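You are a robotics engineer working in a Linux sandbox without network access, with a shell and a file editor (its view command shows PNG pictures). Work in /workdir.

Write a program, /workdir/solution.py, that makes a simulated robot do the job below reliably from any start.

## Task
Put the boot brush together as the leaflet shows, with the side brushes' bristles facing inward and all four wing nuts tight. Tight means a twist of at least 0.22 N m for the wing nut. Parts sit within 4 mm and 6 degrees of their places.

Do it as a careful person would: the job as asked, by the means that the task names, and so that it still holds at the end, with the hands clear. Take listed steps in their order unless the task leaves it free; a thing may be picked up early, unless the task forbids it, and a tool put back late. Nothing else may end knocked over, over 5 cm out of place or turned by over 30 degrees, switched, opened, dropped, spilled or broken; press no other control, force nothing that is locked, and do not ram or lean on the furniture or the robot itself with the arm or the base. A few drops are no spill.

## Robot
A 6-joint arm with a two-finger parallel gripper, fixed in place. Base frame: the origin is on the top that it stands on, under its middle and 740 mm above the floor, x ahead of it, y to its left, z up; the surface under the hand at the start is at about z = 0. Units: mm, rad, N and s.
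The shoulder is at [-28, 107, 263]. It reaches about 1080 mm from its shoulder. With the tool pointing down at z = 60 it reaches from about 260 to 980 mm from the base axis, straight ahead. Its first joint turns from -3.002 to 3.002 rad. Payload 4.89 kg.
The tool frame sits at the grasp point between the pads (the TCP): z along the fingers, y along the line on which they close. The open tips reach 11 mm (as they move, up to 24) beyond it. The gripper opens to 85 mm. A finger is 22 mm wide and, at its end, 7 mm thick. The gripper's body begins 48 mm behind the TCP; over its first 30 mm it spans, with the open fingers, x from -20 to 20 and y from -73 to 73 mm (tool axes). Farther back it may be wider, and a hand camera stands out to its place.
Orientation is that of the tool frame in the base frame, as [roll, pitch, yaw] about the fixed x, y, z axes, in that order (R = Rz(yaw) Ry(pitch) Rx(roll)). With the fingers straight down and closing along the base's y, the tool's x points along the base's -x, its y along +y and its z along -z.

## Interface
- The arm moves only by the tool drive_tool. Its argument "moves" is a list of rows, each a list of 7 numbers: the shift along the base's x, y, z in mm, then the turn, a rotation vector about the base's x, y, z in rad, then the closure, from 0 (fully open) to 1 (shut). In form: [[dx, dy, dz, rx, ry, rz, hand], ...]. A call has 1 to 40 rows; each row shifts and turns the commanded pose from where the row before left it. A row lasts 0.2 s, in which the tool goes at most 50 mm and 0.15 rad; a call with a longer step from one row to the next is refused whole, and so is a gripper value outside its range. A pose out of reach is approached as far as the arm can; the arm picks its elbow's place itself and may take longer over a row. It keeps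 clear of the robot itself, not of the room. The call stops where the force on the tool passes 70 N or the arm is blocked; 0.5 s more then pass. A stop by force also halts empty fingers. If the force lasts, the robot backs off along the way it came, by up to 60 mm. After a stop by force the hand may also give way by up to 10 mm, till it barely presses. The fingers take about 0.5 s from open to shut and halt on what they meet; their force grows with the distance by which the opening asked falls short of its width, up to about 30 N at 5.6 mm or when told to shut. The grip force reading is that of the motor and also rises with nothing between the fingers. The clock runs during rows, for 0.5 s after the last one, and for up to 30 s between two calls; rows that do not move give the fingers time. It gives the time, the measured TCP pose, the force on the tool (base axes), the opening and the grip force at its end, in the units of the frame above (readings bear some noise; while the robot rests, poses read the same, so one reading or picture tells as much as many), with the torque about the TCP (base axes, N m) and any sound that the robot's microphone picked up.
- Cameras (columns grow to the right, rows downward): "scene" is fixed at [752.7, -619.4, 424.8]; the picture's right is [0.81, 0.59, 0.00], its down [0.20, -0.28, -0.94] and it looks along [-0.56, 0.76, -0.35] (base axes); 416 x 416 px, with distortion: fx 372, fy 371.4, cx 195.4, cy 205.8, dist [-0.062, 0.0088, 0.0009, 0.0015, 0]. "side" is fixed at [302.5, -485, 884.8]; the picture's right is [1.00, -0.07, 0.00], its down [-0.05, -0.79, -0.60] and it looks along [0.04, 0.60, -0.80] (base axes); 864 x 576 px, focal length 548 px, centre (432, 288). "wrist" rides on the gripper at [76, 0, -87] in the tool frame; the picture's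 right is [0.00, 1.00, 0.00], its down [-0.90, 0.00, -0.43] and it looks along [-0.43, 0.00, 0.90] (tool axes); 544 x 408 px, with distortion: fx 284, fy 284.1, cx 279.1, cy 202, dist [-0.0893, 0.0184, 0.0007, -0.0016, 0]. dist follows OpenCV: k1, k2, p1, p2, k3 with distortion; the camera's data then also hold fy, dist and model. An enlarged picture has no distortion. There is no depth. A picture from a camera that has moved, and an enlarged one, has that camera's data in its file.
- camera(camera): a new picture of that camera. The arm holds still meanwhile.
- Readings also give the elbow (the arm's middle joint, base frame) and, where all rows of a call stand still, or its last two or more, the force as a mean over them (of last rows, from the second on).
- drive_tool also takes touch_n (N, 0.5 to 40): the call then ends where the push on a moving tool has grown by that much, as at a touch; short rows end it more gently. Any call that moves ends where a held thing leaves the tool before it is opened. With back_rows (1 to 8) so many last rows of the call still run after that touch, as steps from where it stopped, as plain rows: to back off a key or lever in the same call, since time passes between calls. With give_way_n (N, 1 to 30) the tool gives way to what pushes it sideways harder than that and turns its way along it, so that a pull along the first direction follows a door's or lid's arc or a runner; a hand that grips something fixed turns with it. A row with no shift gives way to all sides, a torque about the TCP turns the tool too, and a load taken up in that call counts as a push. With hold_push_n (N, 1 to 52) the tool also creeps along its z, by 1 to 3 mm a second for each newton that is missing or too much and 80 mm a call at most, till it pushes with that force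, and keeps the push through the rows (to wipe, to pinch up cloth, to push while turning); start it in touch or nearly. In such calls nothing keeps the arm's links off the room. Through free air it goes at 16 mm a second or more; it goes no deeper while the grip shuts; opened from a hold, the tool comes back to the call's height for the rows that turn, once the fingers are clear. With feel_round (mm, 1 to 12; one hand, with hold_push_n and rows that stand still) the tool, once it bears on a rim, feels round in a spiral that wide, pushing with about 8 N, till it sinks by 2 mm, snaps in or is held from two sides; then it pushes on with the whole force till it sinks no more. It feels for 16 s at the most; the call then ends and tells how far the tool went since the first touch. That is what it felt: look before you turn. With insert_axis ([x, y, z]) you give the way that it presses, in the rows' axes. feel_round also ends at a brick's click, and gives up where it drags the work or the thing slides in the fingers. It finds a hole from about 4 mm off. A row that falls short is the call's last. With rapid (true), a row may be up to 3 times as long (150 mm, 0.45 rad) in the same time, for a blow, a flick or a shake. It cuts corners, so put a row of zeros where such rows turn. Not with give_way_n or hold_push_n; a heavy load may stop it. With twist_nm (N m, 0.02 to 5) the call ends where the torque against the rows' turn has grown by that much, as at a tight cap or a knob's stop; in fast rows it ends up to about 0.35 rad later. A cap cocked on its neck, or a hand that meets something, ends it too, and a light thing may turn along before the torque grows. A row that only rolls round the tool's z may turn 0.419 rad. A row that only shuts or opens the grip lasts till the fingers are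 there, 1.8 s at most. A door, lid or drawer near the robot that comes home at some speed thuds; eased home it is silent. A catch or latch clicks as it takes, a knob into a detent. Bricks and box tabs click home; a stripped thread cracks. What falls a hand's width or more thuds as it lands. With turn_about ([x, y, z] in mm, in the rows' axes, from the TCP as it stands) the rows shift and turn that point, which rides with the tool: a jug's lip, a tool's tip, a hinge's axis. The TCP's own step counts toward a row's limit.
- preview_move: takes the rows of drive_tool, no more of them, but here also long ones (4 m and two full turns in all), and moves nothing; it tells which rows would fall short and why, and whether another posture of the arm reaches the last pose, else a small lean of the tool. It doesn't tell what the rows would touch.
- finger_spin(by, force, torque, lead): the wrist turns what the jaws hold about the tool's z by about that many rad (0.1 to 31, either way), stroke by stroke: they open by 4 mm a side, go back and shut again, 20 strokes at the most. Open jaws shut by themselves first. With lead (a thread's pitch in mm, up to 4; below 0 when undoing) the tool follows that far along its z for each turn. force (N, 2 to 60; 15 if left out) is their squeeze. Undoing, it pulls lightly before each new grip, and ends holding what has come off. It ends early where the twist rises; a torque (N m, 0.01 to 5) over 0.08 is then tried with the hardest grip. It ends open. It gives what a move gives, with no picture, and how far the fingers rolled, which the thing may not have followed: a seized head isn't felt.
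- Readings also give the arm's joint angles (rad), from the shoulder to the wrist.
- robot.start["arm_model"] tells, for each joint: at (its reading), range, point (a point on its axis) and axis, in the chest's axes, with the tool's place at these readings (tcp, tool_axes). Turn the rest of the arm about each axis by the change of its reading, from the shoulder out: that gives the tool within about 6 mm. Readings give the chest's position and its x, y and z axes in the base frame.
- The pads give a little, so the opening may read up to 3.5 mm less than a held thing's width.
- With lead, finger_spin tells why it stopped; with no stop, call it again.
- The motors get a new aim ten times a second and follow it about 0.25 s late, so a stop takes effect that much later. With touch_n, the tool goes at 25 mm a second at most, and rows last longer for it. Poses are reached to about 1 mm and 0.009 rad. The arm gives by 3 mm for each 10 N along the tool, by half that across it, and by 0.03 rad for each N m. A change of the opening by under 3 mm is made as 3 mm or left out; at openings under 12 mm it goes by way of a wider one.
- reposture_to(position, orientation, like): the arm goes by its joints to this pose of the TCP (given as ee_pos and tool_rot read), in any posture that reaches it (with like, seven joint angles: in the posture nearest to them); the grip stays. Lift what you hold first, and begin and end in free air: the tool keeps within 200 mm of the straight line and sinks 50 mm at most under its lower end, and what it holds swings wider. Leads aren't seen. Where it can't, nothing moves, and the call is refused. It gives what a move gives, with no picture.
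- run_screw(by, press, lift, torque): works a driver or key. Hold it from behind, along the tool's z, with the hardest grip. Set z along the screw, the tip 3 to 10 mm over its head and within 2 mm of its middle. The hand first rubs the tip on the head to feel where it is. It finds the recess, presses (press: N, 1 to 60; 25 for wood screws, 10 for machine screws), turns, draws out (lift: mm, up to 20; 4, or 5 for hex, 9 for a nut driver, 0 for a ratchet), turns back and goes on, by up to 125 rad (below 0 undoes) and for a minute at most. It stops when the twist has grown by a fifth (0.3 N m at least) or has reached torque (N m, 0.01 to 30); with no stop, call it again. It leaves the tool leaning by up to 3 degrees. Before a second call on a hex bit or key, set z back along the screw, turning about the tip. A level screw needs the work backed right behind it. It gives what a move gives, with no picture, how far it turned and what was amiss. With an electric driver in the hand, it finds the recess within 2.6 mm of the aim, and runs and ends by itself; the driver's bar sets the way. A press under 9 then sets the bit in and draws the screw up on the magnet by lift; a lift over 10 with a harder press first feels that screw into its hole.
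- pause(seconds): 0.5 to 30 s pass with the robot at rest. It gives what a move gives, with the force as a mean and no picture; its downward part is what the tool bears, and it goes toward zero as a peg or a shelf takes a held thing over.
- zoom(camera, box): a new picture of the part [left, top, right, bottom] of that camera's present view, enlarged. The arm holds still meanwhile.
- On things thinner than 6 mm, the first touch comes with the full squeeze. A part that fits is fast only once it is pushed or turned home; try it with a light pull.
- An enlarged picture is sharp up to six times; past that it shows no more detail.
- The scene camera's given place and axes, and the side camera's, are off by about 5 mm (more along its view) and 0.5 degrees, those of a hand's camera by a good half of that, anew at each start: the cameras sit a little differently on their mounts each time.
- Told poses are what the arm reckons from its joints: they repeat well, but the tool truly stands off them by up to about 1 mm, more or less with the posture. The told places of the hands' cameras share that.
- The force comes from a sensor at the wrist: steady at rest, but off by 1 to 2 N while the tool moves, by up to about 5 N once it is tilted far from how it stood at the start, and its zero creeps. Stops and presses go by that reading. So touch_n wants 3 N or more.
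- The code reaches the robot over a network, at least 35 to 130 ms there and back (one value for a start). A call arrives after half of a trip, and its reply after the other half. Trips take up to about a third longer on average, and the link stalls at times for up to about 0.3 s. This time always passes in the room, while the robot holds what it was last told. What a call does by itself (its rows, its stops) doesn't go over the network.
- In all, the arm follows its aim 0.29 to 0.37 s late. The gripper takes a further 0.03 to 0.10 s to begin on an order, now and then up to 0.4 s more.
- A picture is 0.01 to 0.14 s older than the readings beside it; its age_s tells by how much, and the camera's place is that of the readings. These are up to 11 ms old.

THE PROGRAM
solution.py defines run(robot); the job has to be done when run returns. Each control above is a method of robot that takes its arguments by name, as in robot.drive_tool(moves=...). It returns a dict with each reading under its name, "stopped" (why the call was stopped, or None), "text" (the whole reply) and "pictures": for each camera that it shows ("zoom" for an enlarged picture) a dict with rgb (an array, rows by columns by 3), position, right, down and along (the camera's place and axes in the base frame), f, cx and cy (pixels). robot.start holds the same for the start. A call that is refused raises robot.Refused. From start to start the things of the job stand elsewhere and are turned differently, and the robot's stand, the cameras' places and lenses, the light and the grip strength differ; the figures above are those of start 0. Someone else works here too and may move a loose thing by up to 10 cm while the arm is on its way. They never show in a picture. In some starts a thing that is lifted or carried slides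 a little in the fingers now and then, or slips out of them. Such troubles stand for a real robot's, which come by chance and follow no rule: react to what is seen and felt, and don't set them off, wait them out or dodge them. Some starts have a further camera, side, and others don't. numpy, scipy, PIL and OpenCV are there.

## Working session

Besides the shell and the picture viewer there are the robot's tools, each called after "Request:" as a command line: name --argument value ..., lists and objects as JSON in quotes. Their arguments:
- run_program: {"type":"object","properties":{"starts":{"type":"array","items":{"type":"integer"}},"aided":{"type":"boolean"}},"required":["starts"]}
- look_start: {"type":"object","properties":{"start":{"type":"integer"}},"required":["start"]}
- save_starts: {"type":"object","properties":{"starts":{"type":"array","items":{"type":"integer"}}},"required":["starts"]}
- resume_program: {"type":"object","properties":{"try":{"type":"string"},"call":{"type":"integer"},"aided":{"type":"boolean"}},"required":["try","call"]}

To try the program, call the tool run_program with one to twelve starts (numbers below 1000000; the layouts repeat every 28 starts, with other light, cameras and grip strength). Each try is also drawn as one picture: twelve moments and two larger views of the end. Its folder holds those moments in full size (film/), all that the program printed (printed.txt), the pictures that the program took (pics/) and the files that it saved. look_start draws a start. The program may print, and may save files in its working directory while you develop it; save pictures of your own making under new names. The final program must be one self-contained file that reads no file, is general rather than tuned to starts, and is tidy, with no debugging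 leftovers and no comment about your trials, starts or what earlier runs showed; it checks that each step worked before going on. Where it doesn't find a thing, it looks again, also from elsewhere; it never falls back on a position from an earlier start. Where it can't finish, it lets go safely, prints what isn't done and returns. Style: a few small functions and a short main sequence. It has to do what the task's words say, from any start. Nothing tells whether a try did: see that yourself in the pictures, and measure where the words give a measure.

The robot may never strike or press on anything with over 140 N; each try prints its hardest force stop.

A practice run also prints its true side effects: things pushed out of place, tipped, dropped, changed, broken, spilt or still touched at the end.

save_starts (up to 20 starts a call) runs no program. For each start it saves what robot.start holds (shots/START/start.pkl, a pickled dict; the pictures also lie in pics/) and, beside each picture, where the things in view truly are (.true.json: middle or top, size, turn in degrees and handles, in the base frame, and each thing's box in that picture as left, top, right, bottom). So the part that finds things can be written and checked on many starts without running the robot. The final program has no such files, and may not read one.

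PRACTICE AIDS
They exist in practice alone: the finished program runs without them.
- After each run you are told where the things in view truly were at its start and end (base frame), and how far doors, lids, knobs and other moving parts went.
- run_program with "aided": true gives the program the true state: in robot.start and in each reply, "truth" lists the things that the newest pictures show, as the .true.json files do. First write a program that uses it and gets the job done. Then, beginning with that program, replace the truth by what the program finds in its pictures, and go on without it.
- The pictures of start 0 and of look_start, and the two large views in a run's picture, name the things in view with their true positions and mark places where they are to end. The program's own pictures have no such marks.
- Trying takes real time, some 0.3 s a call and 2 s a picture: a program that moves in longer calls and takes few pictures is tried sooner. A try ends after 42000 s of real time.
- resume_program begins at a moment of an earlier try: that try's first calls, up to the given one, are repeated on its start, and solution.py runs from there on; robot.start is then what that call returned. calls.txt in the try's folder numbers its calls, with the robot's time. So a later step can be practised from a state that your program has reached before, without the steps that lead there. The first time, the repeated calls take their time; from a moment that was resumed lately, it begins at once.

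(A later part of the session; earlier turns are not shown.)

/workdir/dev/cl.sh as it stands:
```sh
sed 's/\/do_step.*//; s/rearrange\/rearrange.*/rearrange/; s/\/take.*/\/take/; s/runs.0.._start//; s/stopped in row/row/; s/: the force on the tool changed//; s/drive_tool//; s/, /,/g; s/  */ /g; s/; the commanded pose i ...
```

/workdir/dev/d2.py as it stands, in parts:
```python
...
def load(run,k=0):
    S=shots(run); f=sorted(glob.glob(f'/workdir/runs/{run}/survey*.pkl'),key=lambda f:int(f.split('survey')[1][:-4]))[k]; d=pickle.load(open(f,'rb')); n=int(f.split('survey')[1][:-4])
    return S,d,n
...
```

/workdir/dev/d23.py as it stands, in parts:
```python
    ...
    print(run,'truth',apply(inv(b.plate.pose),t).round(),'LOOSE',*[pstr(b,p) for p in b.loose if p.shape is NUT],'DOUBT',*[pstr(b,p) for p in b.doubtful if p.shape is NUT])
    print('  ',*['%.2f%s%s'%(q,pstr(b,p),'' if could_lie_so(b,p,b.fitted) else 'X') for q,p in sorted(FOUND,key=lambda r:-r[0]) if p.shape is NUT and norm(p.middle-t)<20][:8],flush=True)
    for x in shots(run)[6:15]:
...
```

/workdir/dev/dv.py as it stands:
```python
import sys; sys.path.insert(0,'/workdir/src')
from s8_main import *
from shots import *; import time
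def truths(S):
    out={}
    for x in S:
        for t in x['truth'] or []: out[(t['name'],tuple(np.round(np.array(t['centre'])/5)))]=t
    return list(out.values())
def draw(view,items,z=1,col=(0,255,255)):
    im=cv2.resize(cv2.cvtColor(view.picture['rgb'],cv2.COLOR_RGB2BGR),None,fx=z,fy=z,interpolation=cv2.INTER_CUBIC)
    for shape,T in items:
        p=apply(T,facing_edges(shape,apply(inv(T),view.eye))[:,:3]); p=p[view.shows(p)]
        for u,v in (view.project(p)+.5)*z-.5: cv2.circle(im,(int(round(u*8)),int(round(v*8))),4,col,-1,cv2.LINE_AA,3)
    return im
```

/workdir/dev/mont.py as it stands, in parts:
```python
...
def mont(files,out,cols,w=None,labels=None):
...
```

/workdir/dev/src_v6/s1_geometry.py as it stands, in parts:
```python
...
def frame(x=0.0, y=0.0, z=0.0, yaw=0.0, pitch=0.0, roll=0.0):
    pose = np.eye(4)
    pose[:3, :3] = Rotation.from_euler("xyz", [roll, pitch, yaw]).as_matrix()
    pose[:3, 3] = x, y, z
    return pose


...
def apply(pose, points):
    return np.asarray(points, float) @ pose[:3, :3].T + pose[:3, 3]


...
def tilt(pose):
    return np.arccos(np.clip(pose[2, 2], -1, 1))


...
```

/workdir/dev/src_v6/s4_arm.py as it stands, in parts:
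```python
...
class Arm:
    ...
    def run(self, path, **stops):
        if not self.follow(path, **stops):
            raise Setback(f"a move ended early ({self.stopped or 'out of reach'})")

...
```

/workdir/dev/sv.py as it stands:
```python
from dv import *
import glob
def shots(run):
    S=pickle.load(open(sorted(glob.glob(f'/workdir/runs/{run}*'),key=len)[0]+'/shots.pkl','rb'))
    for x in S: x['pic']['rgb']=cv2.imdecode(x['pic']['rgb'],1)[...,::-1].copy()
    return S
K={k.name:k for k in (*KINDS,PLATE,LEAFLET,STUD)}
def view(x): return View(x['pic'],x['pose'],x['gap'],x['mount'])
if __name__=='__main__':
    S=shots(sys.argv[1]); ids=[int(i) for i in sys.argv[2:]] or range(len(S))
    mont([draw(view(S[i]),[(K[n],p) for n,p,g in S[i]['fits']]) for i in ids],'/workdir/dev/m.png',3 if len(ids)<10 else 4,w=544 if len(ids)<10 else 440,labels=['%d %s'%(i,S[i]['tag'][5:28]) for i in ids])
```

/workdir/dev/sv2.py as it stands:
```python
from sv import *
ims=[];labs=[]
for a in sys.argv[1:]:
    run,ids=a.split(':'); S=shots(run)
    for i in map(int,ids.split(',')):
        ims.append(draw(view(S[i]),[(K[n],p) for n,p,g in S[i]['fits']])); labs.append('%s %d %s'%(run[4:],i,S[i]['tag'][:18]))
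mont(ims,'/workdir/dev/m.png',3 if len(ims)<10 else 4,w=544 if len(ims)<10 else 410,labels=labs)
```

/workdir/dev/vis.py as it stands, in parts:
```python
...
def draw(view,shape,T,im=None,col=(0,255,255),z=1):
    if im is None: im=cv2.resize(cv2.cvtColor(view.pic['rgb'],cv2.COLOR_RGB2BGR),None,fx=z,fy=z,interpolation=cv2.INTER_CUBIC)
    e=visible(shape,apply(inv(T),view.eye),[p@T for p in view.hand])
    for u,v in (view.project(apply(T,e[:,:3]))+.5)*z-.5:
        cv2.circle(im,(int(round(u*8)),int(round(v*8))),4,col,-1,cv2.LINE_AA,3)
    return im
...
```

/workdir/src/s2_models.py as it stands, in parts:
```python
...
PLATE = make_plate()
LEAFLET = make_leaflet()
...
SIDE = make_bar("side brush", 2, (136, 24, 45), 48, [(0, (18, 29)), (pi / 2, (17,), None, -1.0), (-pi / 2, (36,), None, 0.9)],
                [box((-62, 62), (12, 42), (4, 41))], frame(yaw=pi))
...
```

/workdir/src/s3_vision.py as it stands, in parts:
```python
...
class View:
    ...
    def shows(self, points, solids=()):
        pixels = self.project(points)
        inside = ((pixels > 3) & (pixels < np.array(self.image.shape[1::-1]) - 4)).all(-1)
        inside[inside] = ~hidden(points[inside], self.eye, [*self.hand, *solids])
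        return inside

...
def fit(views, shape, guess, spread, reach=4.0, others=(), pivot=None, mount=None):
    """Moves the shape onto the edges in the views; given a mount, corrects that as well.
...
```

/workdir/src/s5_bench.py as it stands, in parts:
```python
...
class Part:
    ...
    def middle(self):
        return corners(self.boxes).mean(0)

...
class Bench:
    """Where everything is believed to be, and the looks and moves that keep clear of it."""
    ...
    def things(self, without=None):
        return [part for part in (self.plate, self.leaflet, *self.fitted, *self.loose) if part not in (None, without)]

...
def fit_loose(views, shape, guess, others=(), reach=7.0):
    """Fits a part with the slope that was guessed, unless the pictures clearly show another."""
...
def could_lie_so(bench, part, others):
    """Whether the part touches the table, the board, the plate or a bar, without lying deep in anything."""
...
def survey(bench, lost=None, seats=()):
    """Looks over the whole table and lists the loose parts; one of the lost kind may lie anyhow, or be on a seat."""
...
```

```bash
cd /workdir; grep -v free_hand runs/033_start196/log.txt | sh dev/cl.sh 220 | head -40; cd dev; python3 - <<'E'
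from sv import *
S=shots('033_start196'); print([(i,x['tag'][5:14]) for i,x in enumerate(S) if 'look_over' not in x['tag']])
E
python3 sv2.py 033_start196:28,29,38,39,64,65,74,75,40
```

```text
 28.2 fit plate [1,2,3,4,5] q 0.70 d [-0.91 -0.97 0.01 0.03 -0.01 -0.11] [calibrate,get_bearings]
 55.4 fit plate [6,8,10,12,14,16,18,20,22] q 0.59 d [ 0.4 -0.34 0.04 0. -0. 0.31] [measure_plate,survey]
 55.4 fit plate [6,8,10,12,14,16,18,20,22] q 0.59 d [ 0.38 -0.33 0.03 0. -0. 0.35] [measure_plate,survey]
 55.4 fit plate [6,8,10,12,14,16,18,20,22] q 0.59 d [ 0.39 -0.32 0.03 0. -0. 0.36] [measure_plate,survey]
 55.4 fit plate [6,8,10,12,14,16,18,20,22] q 0.59 d [ 0.39 -0.32 0.03 0. -0. 0.4 ] [measure_plate,survey]
 55.4 fit plate [6,8,10,12,14,16,18,20,22] q 0.22 d [ 1.55 1.74 -0.03 0. 0. -0.63] [measure_plate,survey]
 55.4 SURVEY shots 6 cpu 90 side(271,29,0.5|89|0) mud (270,-91,0.5|0|0) top (382,16,0.0|90|0) spac(-190,31,-0.7|89|0) spac(190,30,-0.6|89|0) side(-272,31,0.1|-90|0) sole(301,-220,-9.2|134|4) sole(-246,-162,-0.0|0|0) wing
 91.3 INSPECT side(271,30,0.2|89|0) shots 24
 102.7 fit side brush [26] q 0.88 d [ 0.24 -0.32 0. -0.01 0.01 0.11] [pick_up,test]
 107.7 #65 {t: 5} -> [542.3,59.8,58.4] F [-0.7,-0.7,0.9] M [0.14,-0.08,0.03] gap 69.8 pick_up/test/persist/experiment/_run_code/_run_module_as_mai
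 125.8 #78 {t: 4} -> row 14 [568.3,51.2,57.5] F [-1.3,2.2,-2.2] M [-0.06,-0.08,-0.08] gap 53.4 set_down/test/persist/experiment/_run_code/_run_module_as_ma
 130.9 #81 {t: 15} -> [568.6,29.3,70.9] F [-0.9,2.9,-1.5] M [-0.03,-0.05,-0.03] gap 58.9 let_go/set_down/test/persist/experiment/_run_code/_run_modul
 170.7 fit plate [27,29,31,33,35,37,39,41,43] q 0.59 d [-0.41 0.1 0.05 0. -0. 0.04] [measure_plate,survey]
 170.7 fit plate [27,29,31,33,35,37,39,41,43] q 0.59 d [-0.42 0.11 0.04 0. -0. 0.04] [measure_plate,survey]
 170.7 fit plate [27,29,31,33,35,37,39,41,43] q 0.59 d [-0.42 0.11 0.04 0. -0. 0.05] [measure_plate,survey]
 170.7 fit plate [27,29,31,33,35,37,39,41,43] q 0.59 d [-0.41 0.1 0.04 0. -0. 0.09] [measure_plate,survey]
 170.7 fit plate [27,29,31,33,35,37,39,41,43] q 0.22 d [-1.01 0.38 -0.07 0. 0. 0.17] [measure_plate,survey]
 197.3 SURVEY shots 27 cpu 132 side(-273,31,-1.6|-90|4)
 233.2 INSPECT side(-271,31,0.5|-90|0) shots 49
 246.5 INSPECT side(-271,31,-0.0|-90|0) shots 51
 262.2 fit side brush [53] q 0.87 d [ 0.44 -0.57 0. -0. 0. 0.07] [pick_up,test]
 268.2 #156 {t: 5} -> [159.5,441.9,56.6] F [-0.8,1.0,0.4] M [-0.13,-0.1,0.04] gap 68.6 pick_up/test/persist/experiment/_run_code/_run_module_as_mai
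 296.6 #172 {t: 4} -> row 3 [522.9,47.5,107.5] F [-0.6,2.3,3.4] M [0.22,0.31,0.22] gap 53.4 set_down/test/persist/experiment/_run_code/_run_module_as_ma
 302.2 #175 {t: 15} -> [538.2,32.5,120.4] F [-0.7,1.2,-2.1] M [0.07,0.16,0.09] gap 58.9 let_go/set_down/test/persist/experiment/_run_code/_run_modul
 342.7 fit plate [54,56,58,60,62,64,66,68,70] q 0.58 d [ 0.29 -0.06 0.08 0. -0. 0. ] [measure_plate,survey]
 342.7 fit plate [54,56,58,60,62,64,66,68,70] q 0.58 d [ 0.3 -0.05 0.08 0. -0. 0. ] [measure_plate,survey]
 342.7 fit plate [54,56,58,60,62,64,66,68,70] q 0.58 d [ 0.3 -0.06 0.08 0. -0. -0. ] [measure_plate,survey]
 342.7 fit plate [54,56,58,60,62,64,66,68,70] q 0.58 d [ 0.3 -0.06 0.08 0. -0. 0.05] [measure_plate,survey]
 342.7 fit plate [54,56,58,60,62,64,66,68,70] q 0.23 d [ 1.57 0.17 -0.01 0. -0. -0.04] [measure_plate,survey]
 370.1 SURVEY shots 54 cpu 131 
 370.1 Traceback (most recent call last):
 File "solution.py",line 1496,in run
 try: (globals().get(experiment) or _run)(Spy(robot))
 ~~~~~~~~~~~~~~~~~~~~~~~~~~~~~~~~~~~~~^^^^^^^^^^^^
 File "solution.py",line 1520,in experiment
 ~~~~~~~^^^^^^^^^^
 File "solution.py",line 1395,in persist
 action(setbacks)
 ~~~~~~^^^^^^^^^^
 File "solution.py",line 1515,in test
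[(0, '__init__/'), (1, 'find_plat'), (2, 'calibrate'), (3, 'calibrate'), (4, 'calibrate'), (5, 'calibrate'), (24, 'inspect/i'), (25, 'inspect/i'), (26, 'pick_up/t'), (49, 'inspect/i'), (50, 'inspect/i'), (51, 'inspect/i'), (52, 'inspect/i'), (53, 'pick_up/t')]
```

View /workdir/dev/m.png

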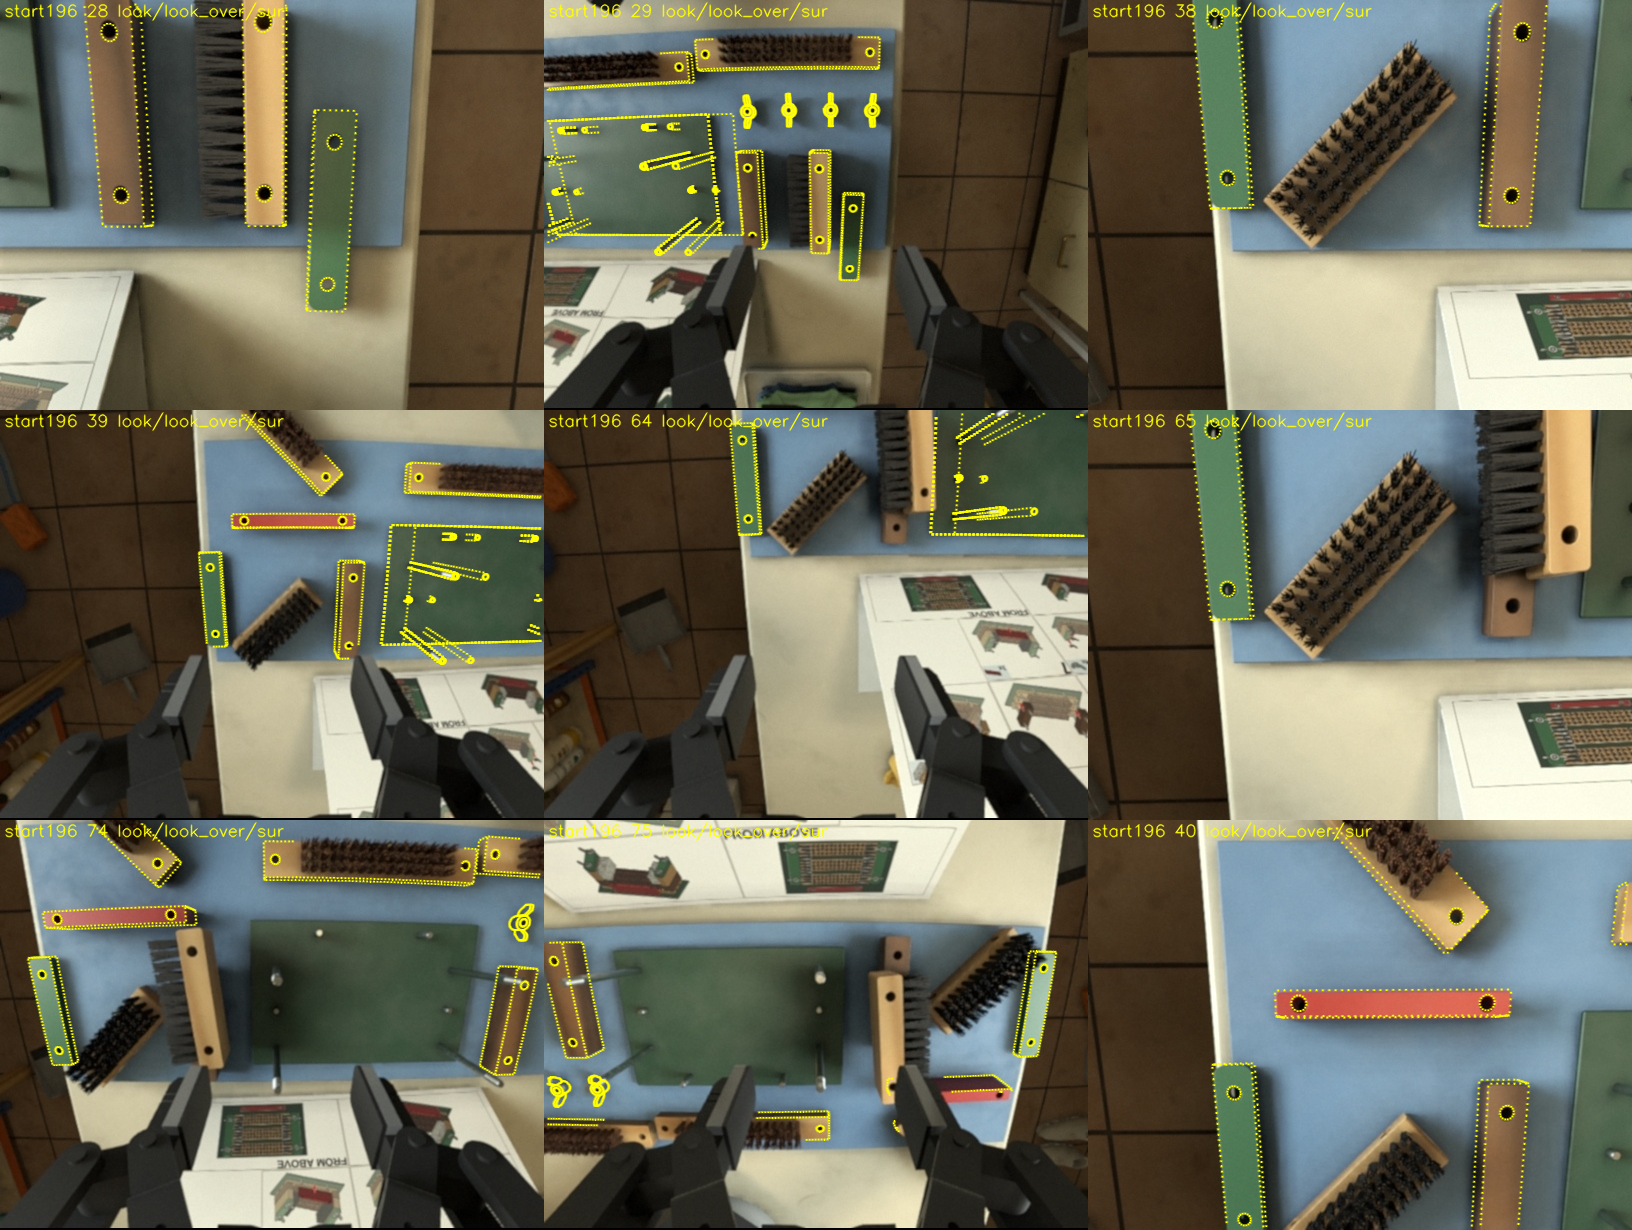

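```bash
cd /workdir/dev; cat > d9.py <<'E'
from d2 import *
import time,s5_bench
FOUND=[]; ll=s5_bench.list_loose
def spy(b,found): FOUND[:]=found; ll(b,found)
s5_bench.list_loose=spy
def replay(run,k,lost):
    S,d,n=load(run,k); new=int(run[:3])>30
    views=[view(x) for x in S[n:n+(22 if new else 13)]]
    b=Bench.__new__(Bench); b.held=None; b.plate=Part(PLATE,d['plate']); b.board=d['plate']; b.leaflet=d['leaflet'] is not None and Part(LEAFLET,d['leaflet']) or None; b.fitted=[Part(K[a],p) for a,p in d['fitted']]; b.loose=[]; b.doubtful=[]; b.failed_looks=[]
    it=iter([views[:18],views[18:]] if new else [[v for v in views[:9] for _ in 'ab'],views[9:]]); s5_bench.look_over=lambda *a:next(it)
    b.views=survey(b,lost); return b
def pstr(b,p):
    P=inv(b.plate.pose); return '%s(%d,%d,%.0f|%d)'%(p.shape.name[:2],*apply(P,p.middle)[:2].round(),p.bottom-9,np.degrees(tilt(p.pose)))
E
cat > d28.py <<'E'
from d9 import *
k=int(sys.argv[1]); b=replay('033_start196',k,SIDE)
print(*['%.2f%s%s'%(q,pstr(b,p),'' if could_lie_so(b,p,b.things()) else 'X') for q,p in sorted(FOUND,key=lambda r:-r[0]) if p.shape is SIDE and p.middle[0]>430 and p.middle[1]>30][:16]); print('DOUBT',*[pstr(b,p) for p in b.doubtful if p.shape is SIDE])
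g=frame(569,58,9,np.radians(3))@SIDE.rests[1].pose
r=fit(b.views,SIDE,g,(10,10,6,.002,.002,.2),7,(),frame(569,58,36)); print(r.quality,r.sightings,pstr(b,Part(SIDE,r.pose)),[(round(f.quality,2),round(f.sightings,2)) for f in (fit([v],SIDE,r.pose,(.01,)*3+(1e-4,)*3,1.01) for v in b.views)])
q,p=fit_loose(b.views,SIDE,g); print(q,pstr(b,p))
if k==1: mont([draw(v,[(SIDE,r.pose)],2) for v in b.views if v.shows(np.array([[569,58,36.]]))[0]],'/workdir/dev/m.png',2,w=816)
E
(timeout 500 python3 d28.py 1 > o1.txt & timeout 500 python3 d28.py 2 > o2.txt; wait); cat o1.txt o2.txt | sed 's/np.float64//g'
```

```text
0.45si(177,29,-12|0)X
DOUBT si(390,16,7|14)
0.5261223090045865 7.048356858937864 si(293,47,1|90) [(0.0, 0.0), (0.0, 0.0), (0.0, 0.0), ((0.63), (0.59)), ((0.61), (1.0)), ((0.27), (0.89)), ((0.5), (0.87)), ((0.5), (1.0)), ((0.65), (0.46)), ((0.71), (0.28)), (0.0, 0.0), ((0.61), (0.96)), ((0.55), (1.0))]
0.5265914032138383 si(293,47,1|90)
0.72si(164,-9,30|1)X 0.25si(135,137,-1|0) 0.23si(136,136,0|0)
DOUBT si(-254,-152,32|79) si(386,15,7|0) si(-341,83,4|0) si(-42,114,-2|0) si(135,137,-1|0)
0.4702777778445275 6.921825356051295 si(292,47,0|90) [(0.0, 0.0), (0.0, 0.0), (0.0, 0.0), ((0.3), (0.56)), ((0.39), (1.0)), ((0.38), (0.89)), ((0.52), (0.87)), ((0.5), (1.0)), ((0.53), (0.48)), ((0.07), (0.16)), (0.0, 0.0), ((0.52), (0.96)), ((0.61), (1.0))]
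0.4708686825413978 si(292,47,1|90)
```

View /workdir/dev/m.png

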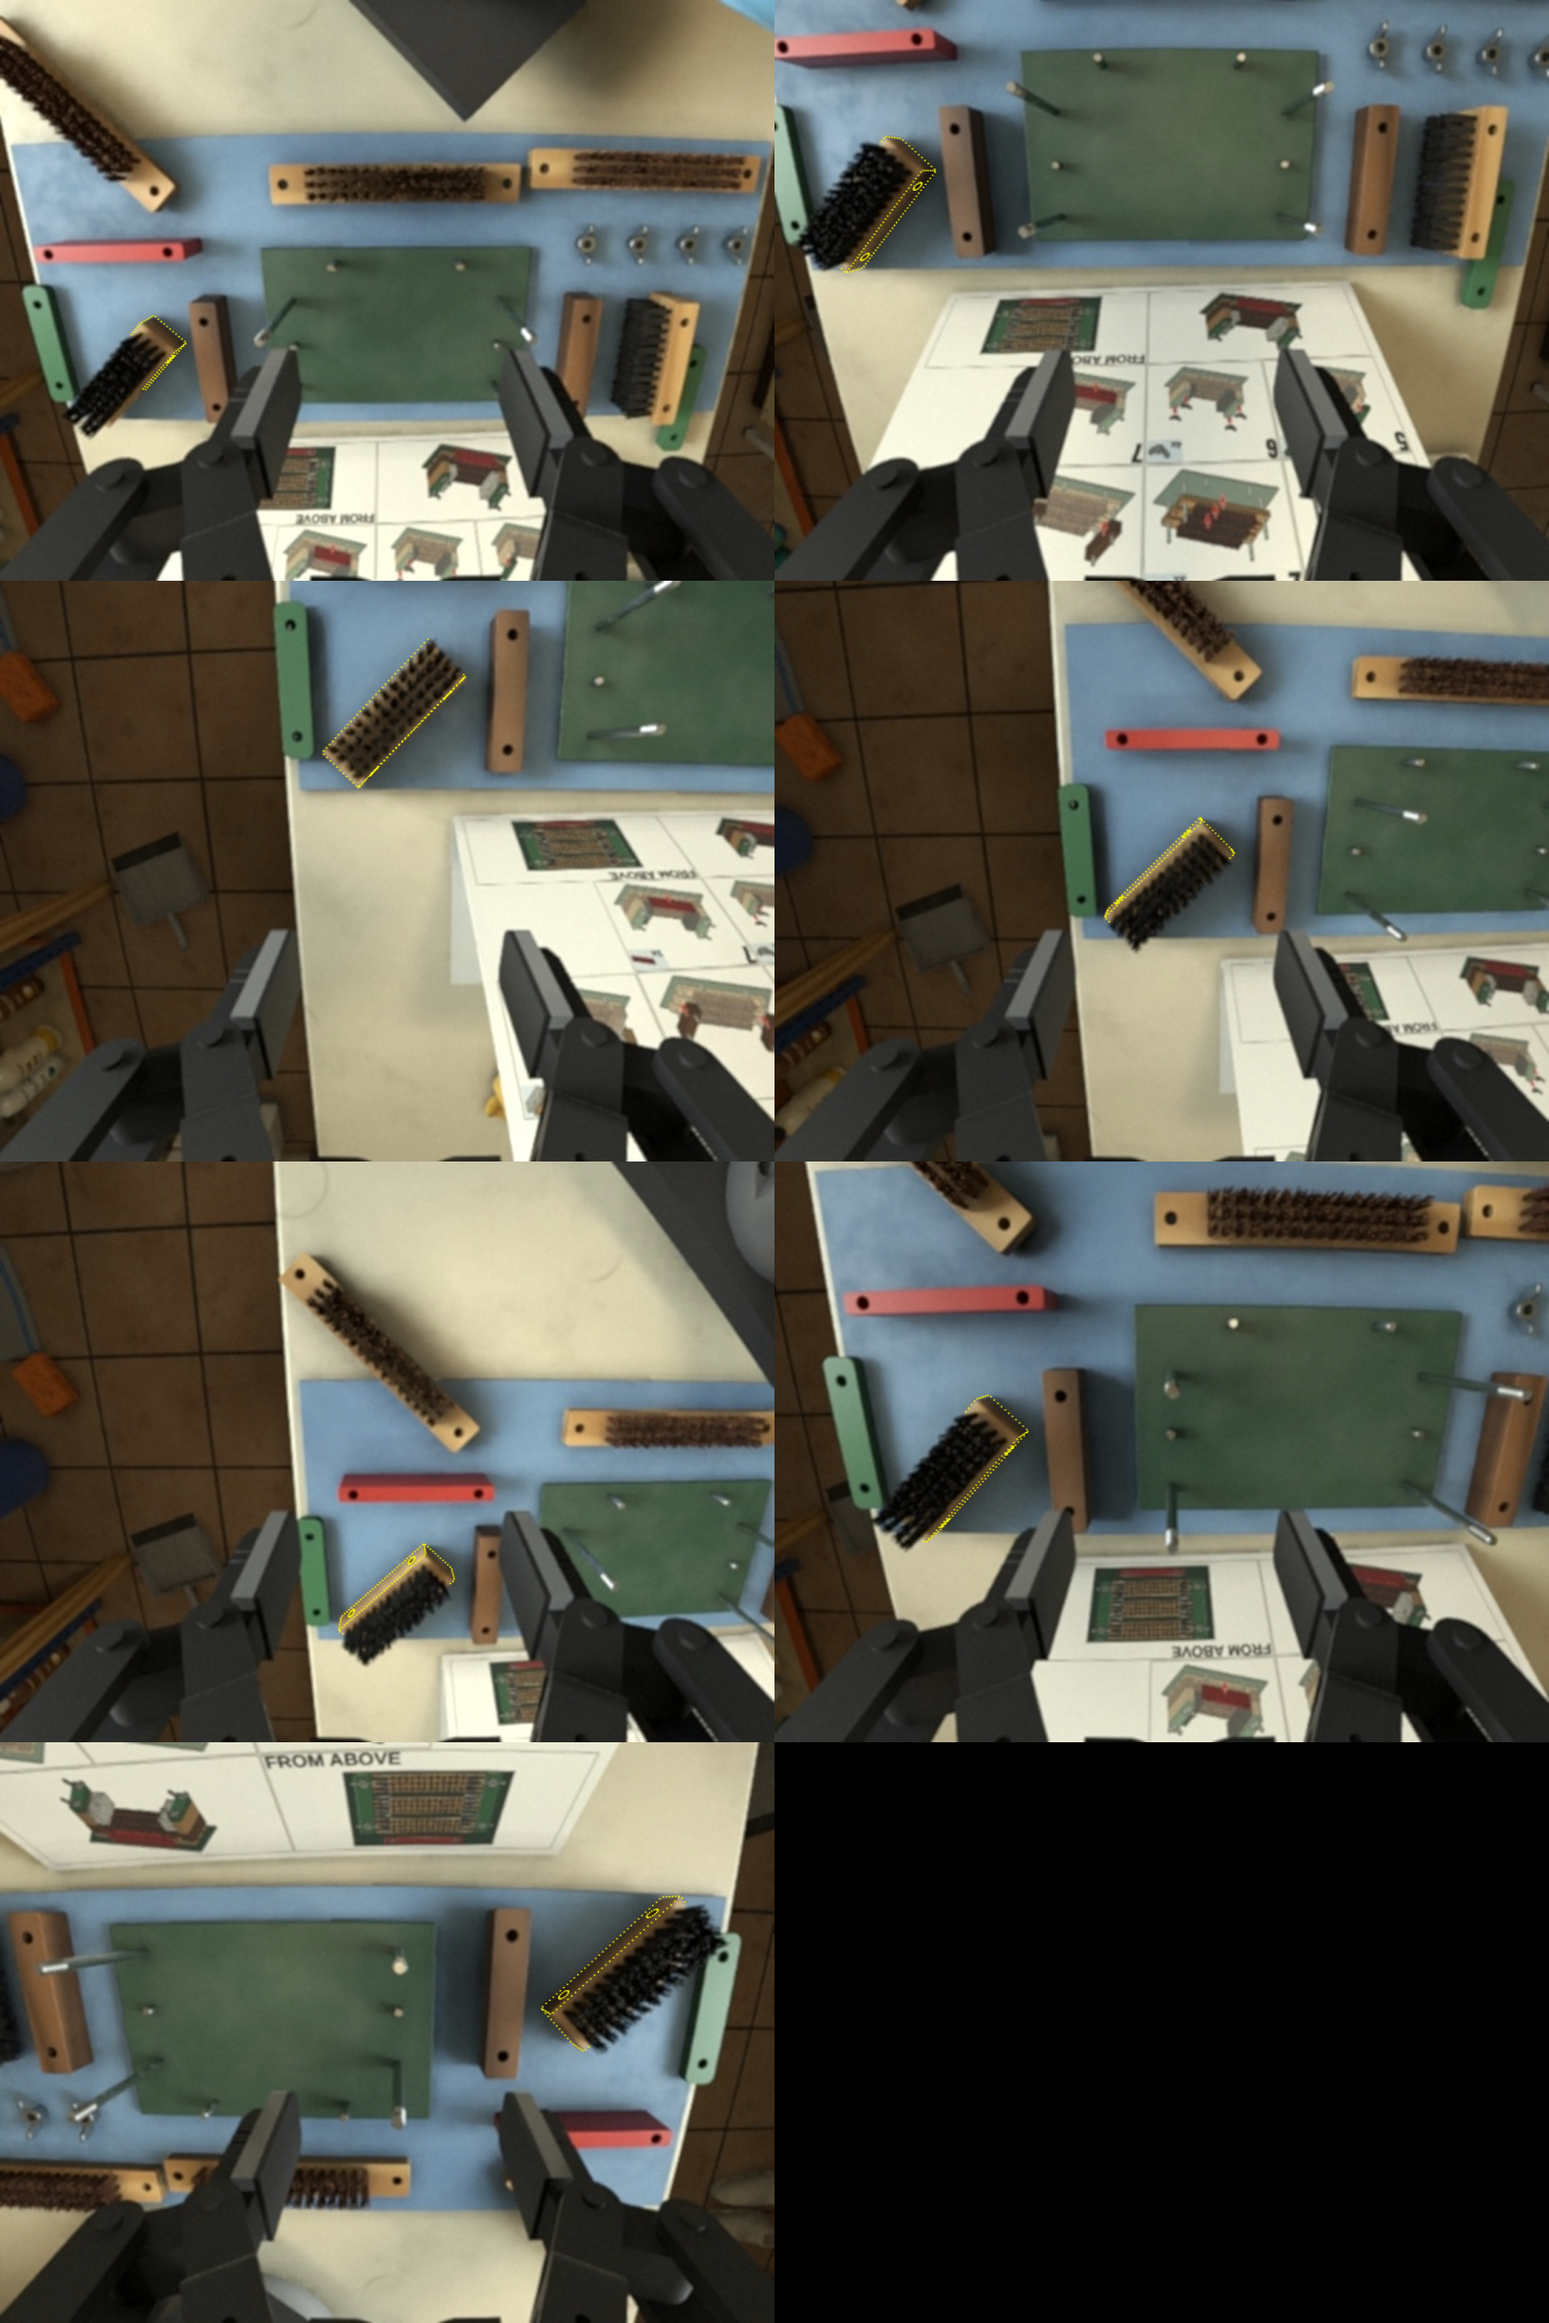

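```bash
cd /workdir; cat src/s5_bench.py
```

```text
from s4_arm import *
# ---------------------------------------------------------------- knowing the bench and moving over it

HAND_MARGINS = np.array([0, 0, 0, 0, 2, 2, 3, 3, 4, 4, 10, 10])


class Part:
    def __init__(self, shape, pose):
        self.shape, self.pose, self.places_tried = shape, pose, []

    @property
    def boxes(self):
        return self.pose @ self.shape.boxes

    @property
    def middle(self):
        return corners(self.boxes).mean(0)

    @property
    def bottom(self):
        return apply(self.pose, self.shape.hull)[:, 2].min()

    @property
    def rest(self):
        return max(self.shape.rests, key=lambda rest: rest.pose[2, :3] @ self.pose[2, :3])


class Bench:
    """Where everything is believed to be, and the looks and moves that keep clear of it."""

    def __init__(self, robot):
        self.arm, self.mount = Arm(robot), np.eye(4)
        self.board = self.plate = self.leaflet = self.held = None
        self.loose, self.fitted, self.doubtful, self.failed_looks, self.failed_picks = [], [], [], [], []
        self.lens = self.look()

    def things(self, without=None):
        return [part for part in (self.plate, self.leaflet, *self.fitted, *self.loose) if part not in (None, without)]

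    def obstacles(self, without=None):
        floor = [raised(TABLE, -1.5)]
        if self.plate:
            floor.append(raised(self.board @ BOARD, -1.5))
        if not self.leaflet:
            floor.append(box((-900, 1200), (-1200, 1200), (0, 150)))
        return np.concatenate([floor, *(part.boxes for part in self.things(without))])

    def room(self, tool, gap, posture, obstacles):
        """How far hand and wrist stay from the obstacles and the robot's body, beyond their own margins."""
        boxes = np.concatenate([tool @ hand_boxes(gap), wrist_boxes(tool, posture)])
        return min((clearance(boxes, obstacles) - HAND_MARGINS).min(), clearance(boxes, ROBOT_BODY).min() - 8)

    def is_open_air(self, tool, posture, obstacles):
        if self.room(tool, self.arm.opening, posture, obstacles) < 10:
            return False
        held = self.held
        return not held or clearance(tool @ inv(held.grasp) @ held.shape.boxes, np.r_[obstacles, ROBOT_BODY]).min() > 12

    def route(self, goal):
        """Up, across and down to the goal, as low as is clear; None if there is no such way."""
        arm, obstacles = self.arm, self.obstacles(self.held)
        radial = unit((arm.aim[:3, 3] - SHOULDER)[:2])
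        for outward, inward, height in product((0, 80, -60), (0, 60, 130, -80), (110, 150, 180, 210, 250, 300, 380)):
            up, over = (raised(pose, max(0, height - pose[2, 3])) for pose in (frame(*outward * radial) @ arm.aim, goal))
            rise, across = straight(arm.aim, up), arc(up, over, arm.posture, inward)
            exposed = rise[0 if outward else -1:] + across
            if (all(in_reach(pose, arm.posture) for pose in across[::-1])
                    and all(self.is_open_air(pose, arm.posture, obstacles) for pose in exposed[::-1])
                    and arm.can_follow(path := rise + across + straight(over, goal))):
                return path
        return None

    def go(self, goal):
        """Travels to the goal; tells whether there was a way."""
        if path := self.route(goal):
            self.arm.run(path)
        return bool(path)

    def adopt(self, posture):
        """Changes the wrist's posture, in free air well away from the leaflet; tells whether that worked."""
        x, y = (self.plate.pose[:3, 3] - SHOULDER)[:2]
        beside = frame(*SHOULDER[:2], yaw=max(np.arctan2(y, x) - 0.8, -0.8))
        if posture != self.arm.posture and any(self.go(beside @ frame(340, 0, 250, yaw) @ DOWN) for yaw in (pi / 2, -pi / 2)):
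            self.arm.flip()
        return posture == self.arm.posture

    def move_plate(self, pose):
        pose = frame(*pose[:2, 3], BOARD_TOP, heading_of(pose))
        for part in self.fitted:
            part.pose = pose @ inv(self.plate.pose) @ part.pose
        self.plate.pose = pose

    def look(self, at=None, zoom=1):
        """A picture of the hand camera, if need be enlarged around a point."""
        arm = self.arm
        if zoom == 1:
            return View(arm.robot.camera(camera="wrist")["pictures"]["wrist"], arm.pose, arm.gap, self.mount)
        size = np.array(self.lens.image.shape[1::-1])
        middle = self.lens.project(apply(self.lens.tool @ inv(arm.pose), at))
        corner = np.clip(middle - size / zoom / 2, 0, size - size / zoom)
        reply = arm.robot.zoom(camera="wrist", box=np.r_[corner, corner + size / zoom].astype(int).tolist())
        return View(reply["pictures"]["zoom"], arm.pose, arm.gap, self.mount)

    def view_from_above(self, point, away, heading, period=pi):
        """Brings the camera over a point, as near to the heading and as straight above as the arm allows."""
        choices = sorted(product(np.arange(-4, 4) * pi / 4, (0.18, 0, 0.35, -0.2, 0.55, -0.4)),
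                         key=lambda c: abs(np.sin(c[0] * pi / period)) + 2.5 * abs(c[1] - 0.18))
        goals = [frame(*point, heading + turn, lean) @ frame(x=60 - 0.18 * away, z=away) @ DOWN for turn, lean in choices]
        for posture in (self.arm.posture, -self.arm.posture):
            obstacles = self.obstacles()
            usable = (goal for goal in goals if in_reach(goal, posture) and self.is_open_air(goal, posture, obstacles))
            if any(self.adopt(posture) and self.go(goal) for goal in islice(usable, 6)):
                return


def find_plate(bench):
    """Finds the plate from high up, then fits it and the hand camera's mount to views from all sides."""
    arm = bench.arm
    arm.move(raised(arm.aim, max(0, 380 - arm.aim[2, 3])))
    for turn in (0.2, -0.4, 0.8, -1.0, 1.4):
        arm.run(arc(arm.aim, frame(yaw=turn) @ frame(410, 0, 460, 0, 0.3) @ DOWN, arm.posture, 0))
        views = [bench.look()]
        found = EdgeMap(views, frame(yaw=turn) @ frame(400, 0, BOARD_TOP + 3), (560, 900)).candidates(PLATE, np.eye(4))
        fits = [fit(views, PLATE, pose @ frame(z=-3, yaw=yaw), (10, 10, 3, 0.01, 0.01, 0.1), 8)
                for pose in found[:3] for yaw in (0, pi)]
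        if fits and (best := max(fits, key=lambda f: f.quality)).quality > 0.55:
            break
    else:
        raise Setback("the plate is not to be seen")
    bench.board = frame(*best.pose[:2, 3], BOARD_TOP, heading_of(best.pose))
    bench.plate = Part(PLATE, bench.board)
    return views


def heading_of(pose):
    return np.arctan2(pose[1, 0], pose[0, 0])


def find_leaflet(bench, views):
    guesses = [bench.plate.pose @ frame(x, y, -BOARD_TOP) for x in range(-140, 200, 20) for y in (226, 242)]
    best = max((fit(views, LEAFLET, guess, (20, 15, 1, 0.001, 0.001, 0.06), 12) for guess in guesses), key=lambda f: f.quality)
    if best.quality < 0.5:
        best.pose = bench.plate.pose @ frame(0, 225, -BOARD_TOP) @ np.diag([2.0, 1, 1, 1])
    bench.leaflet = Part(LEAFLET, best.pose)


def calibrate(bench, views):
    plate = bench.plate
    for turn, x in ((pi / 2, 0), (0, -40), (-pi / 2, 0), (pi, 40)):
        bench.view_from_above(apply(plate.pose, [x, 0, 0]), 240, heading_of(plate.pose) + turn, 2 * pi)
        views = [*views, bench.look()]
    result = fit(views, PLATE, plate.pose, (12, 12, 0.3, 0.001, 0.001, 0.02), 28, mount=bench.mount)
    if result.quality < 0.55:
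        raise Setback("the plate does not match its pictures")
    bench.move_plate(result.pose)
    bench.board, bench.mount, bench.lens = plate.pose, result.mount, views[-1]


def with_bristles_seen(views, shape, pose, others):
    """Of a pose and its twin, the one that could rest so and has the bristles in free space where the pictures are black."""
    def credit(part):
        points = apply(part.boxes[-1], list(product(np.linspace(-0.8, 0.8, 7), repeat=3)))
        body, votes = [faces(part.boxes[0])], [[0.3]]
        for view in views:
            black = view.sample(view.project(points)[None])[0].mean(1) < 0.5 * np.median(view.image[::8, ::8])
            votes.append(np.where(hidden(points, view.eye, body), 0.3, black)[view.shows(points)])
        buried = clearance(part.boxes[-1:], np.concatenate([[TABLE], *(other.boxes for other in others)])).min() < -7
        return np.concatenate(votes).mean() - buried - 1.5 * tilt(part.pose @ inv(part.rest.pose))

    pose = pose @ frame(yaw=pi * (pose[2, 1] < -0.5))
    return max(Part(shape, pose), Part(shape, pose @ shape.twin), key=credit)


def fit_loose(views, shape, guess, others=(), reach=7.0):
    """Fits a part with the slope that was guessed, unless the pictures clearly show another."""
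    pivot = frame(*Part(shape, guess).middle)
    level = fit(views, shape, guess, (10, 10, 6, 0.002, 0.002, 0.2), reach, others, pivot)
    tilted = fit(views, shape, level.pose, (10, 10, 6, 0.15, 0.15, 0.2), reach, others, pivot)
    best = tilted if tilted.quality > level.quality + 0.06 else level
    return best.quality * min(1, best.sightings / 1.2), with_bristles_seen(views, shape, best.pose, others)


def could_lie_so(bench, part, others):
    """Whether the part touches the table, the board, the plate or a bar, without lying deep in anything."""
    others = [other for other in others if other not in (part, bench.plate, bench.leaflet)]
    ground = [TABLE, bench.board @ BOARD, bench.plate.boxes[0]]
    gaps = clearance(np.concatenate([ground, *(other.boxes for other in others if other.shape is not NUT)]), part.boxes)
    return (-7 < gaps.min() < 7 and clearance(ROBOT_BODY, frame(*part.middle)[None]).min() > 8
            and all(clearance(part.boxes, other.boxes).min() > -3 for other in others if other.shape is NUT))


def list_loose(bench, found):
    """Keeps the best fits, as many of each kind as there are, that leave room for one another; the rest count as doubtful."""
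    def merit(item):
        quality, part = item
        missed = sum(distance(part.pose, pose) < 20 for pose in bench.failed_looks)
        return quality - 0.05 * missed - max(0, clearance((bench.board @ BOARD)[None], part.boxes)[0]) / 600

    bench.loose, bench.doubtful = [], []
    for quality, part in sorted(found, key=merit, reverse=True):
        known = [other for other in bench.things() if other.shape is part.shape]
        if could_lie_so(bench, part, bench.things()):
            if len(known) < part.shape.count and quality > (0.4 if part.shape is NUT else 0.55):
                bench.loose.append(part)
            elif all(distance(part.pose, other.pose) > 35 for other in known + bench.doubtful if other.shape is part.shape):
                bench.doubtful.append(part)


def measure_plate(bench, views, elsewhere=()):
    """Follows the plate, which may have been shifted a little, or moved to one of the poses given."""
    plate, others = bench.plate.pose, [part for part in (bench.held, *bench.fitted) if part]
    guesses = [(plate, shift) for shift in (1.5, 4, 8)]
    guesses += [(pose @ frame(yaw=pi * (pose[:, 0] @ plate[:, 0] < 0)), 4) for pose in elsewhere]
    result = max((fit(views, PLATE, guess, (shift, shift, 0.2, 0.0005, 0.0005, shift / 300), 1.7 * shift, others)
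                  for guess, shift in guesses), key=lambda f: f.quality)
    if result.quality < 0.4:
        raise Setback("the plate has moved")
    bench.move_plate(result.pose)


def look_over(bench, area, spots, period, zooms=(1,)):
    """Views of spots in the area's frame, each given with a distance and a heading."""
    views = []
    for *spot, away, heading in spots:
        bench.view_from_above(apply(area, spot), away, heading_of(area) + heading, period)
        views += [bench.look(apply(area, spot), zoom) for zoom in zooms]
    return views


def find_resting(bench, edge_map, shape):
    """Fits of parts that rest on the table or the board as they usually do; none if all of the kind are fitted."""
    if shape.count == sum(part.shape is shape for part in bench.fitted):
        return []
    rests = shape.rests if shape is NUT else shape.rests[:1]
    return [fit_loose(edge_map.views, shape, guess, bench.fitted)
            for rest in rests for guess in edge_map.candidates(shape, rest.pose)[:shape.count + 10]]


def survey(bench, lost=None, seats=()):
    """Looks over the whole table and lists the loose parts; one of the lost kind may lie anyhow, or be on a seat."""
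    spots = ((-290, 90), (-290, -70), (-290, -230), (0, -150), (0, 30), (290, 90), (290, -70), (290, -230), (270, -360))
    pairs = look_over(bench, bench.board, [(x, y, 20, 290, pi / 2) for x, y in spots], pi, (1, 2))
    views, enlarged, area, size = pairs[::2], pairs[1::2], bench.board @ frame(0, -100), (960, 720)
    measure_plate(bench, views, EdgeMap(views, bench.plate.pose, (480, 400)).candidates(PLATE, np.eye(4))[:2])
    if lost:
        views += look_over(bench, bench.plate.pose, [(x, 1.5 * y - 8, 90, 160, np.sign(-y) * pi / 2) for x, y in STUDS], 2 * pi)
    edge_map = EdgeMap(views, area, size)
    found = [item for shape in KINDS for item in find_resting(bench, edge_map, shape)]
    found += find_resting(bench, EdgeMap(enlarged, area, size, 1.3), NUT)
    list_loose(bench, found)
    if lost:
        known = np.concatenate([part.boxes for part in bench.things() if part.shape is not lost or part in bench.fitted])
        volume = EdgeVolume(EdgeMap(views, raised(area, -BOARD_TOP), size, 2.5), known)
        guesses = [raised(bench.plate.pose @ seat, rise) for seat in seats for rise in (0, 6)]
        guesses += [guess for rest in lost.rests for guess in volume.candidates(lost, rest.pose)[:15]]
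        list_loose(bench, found + [fit_loose(views, lost, guess, bench.fitted, 4) for guess in guesses])
    return views
```

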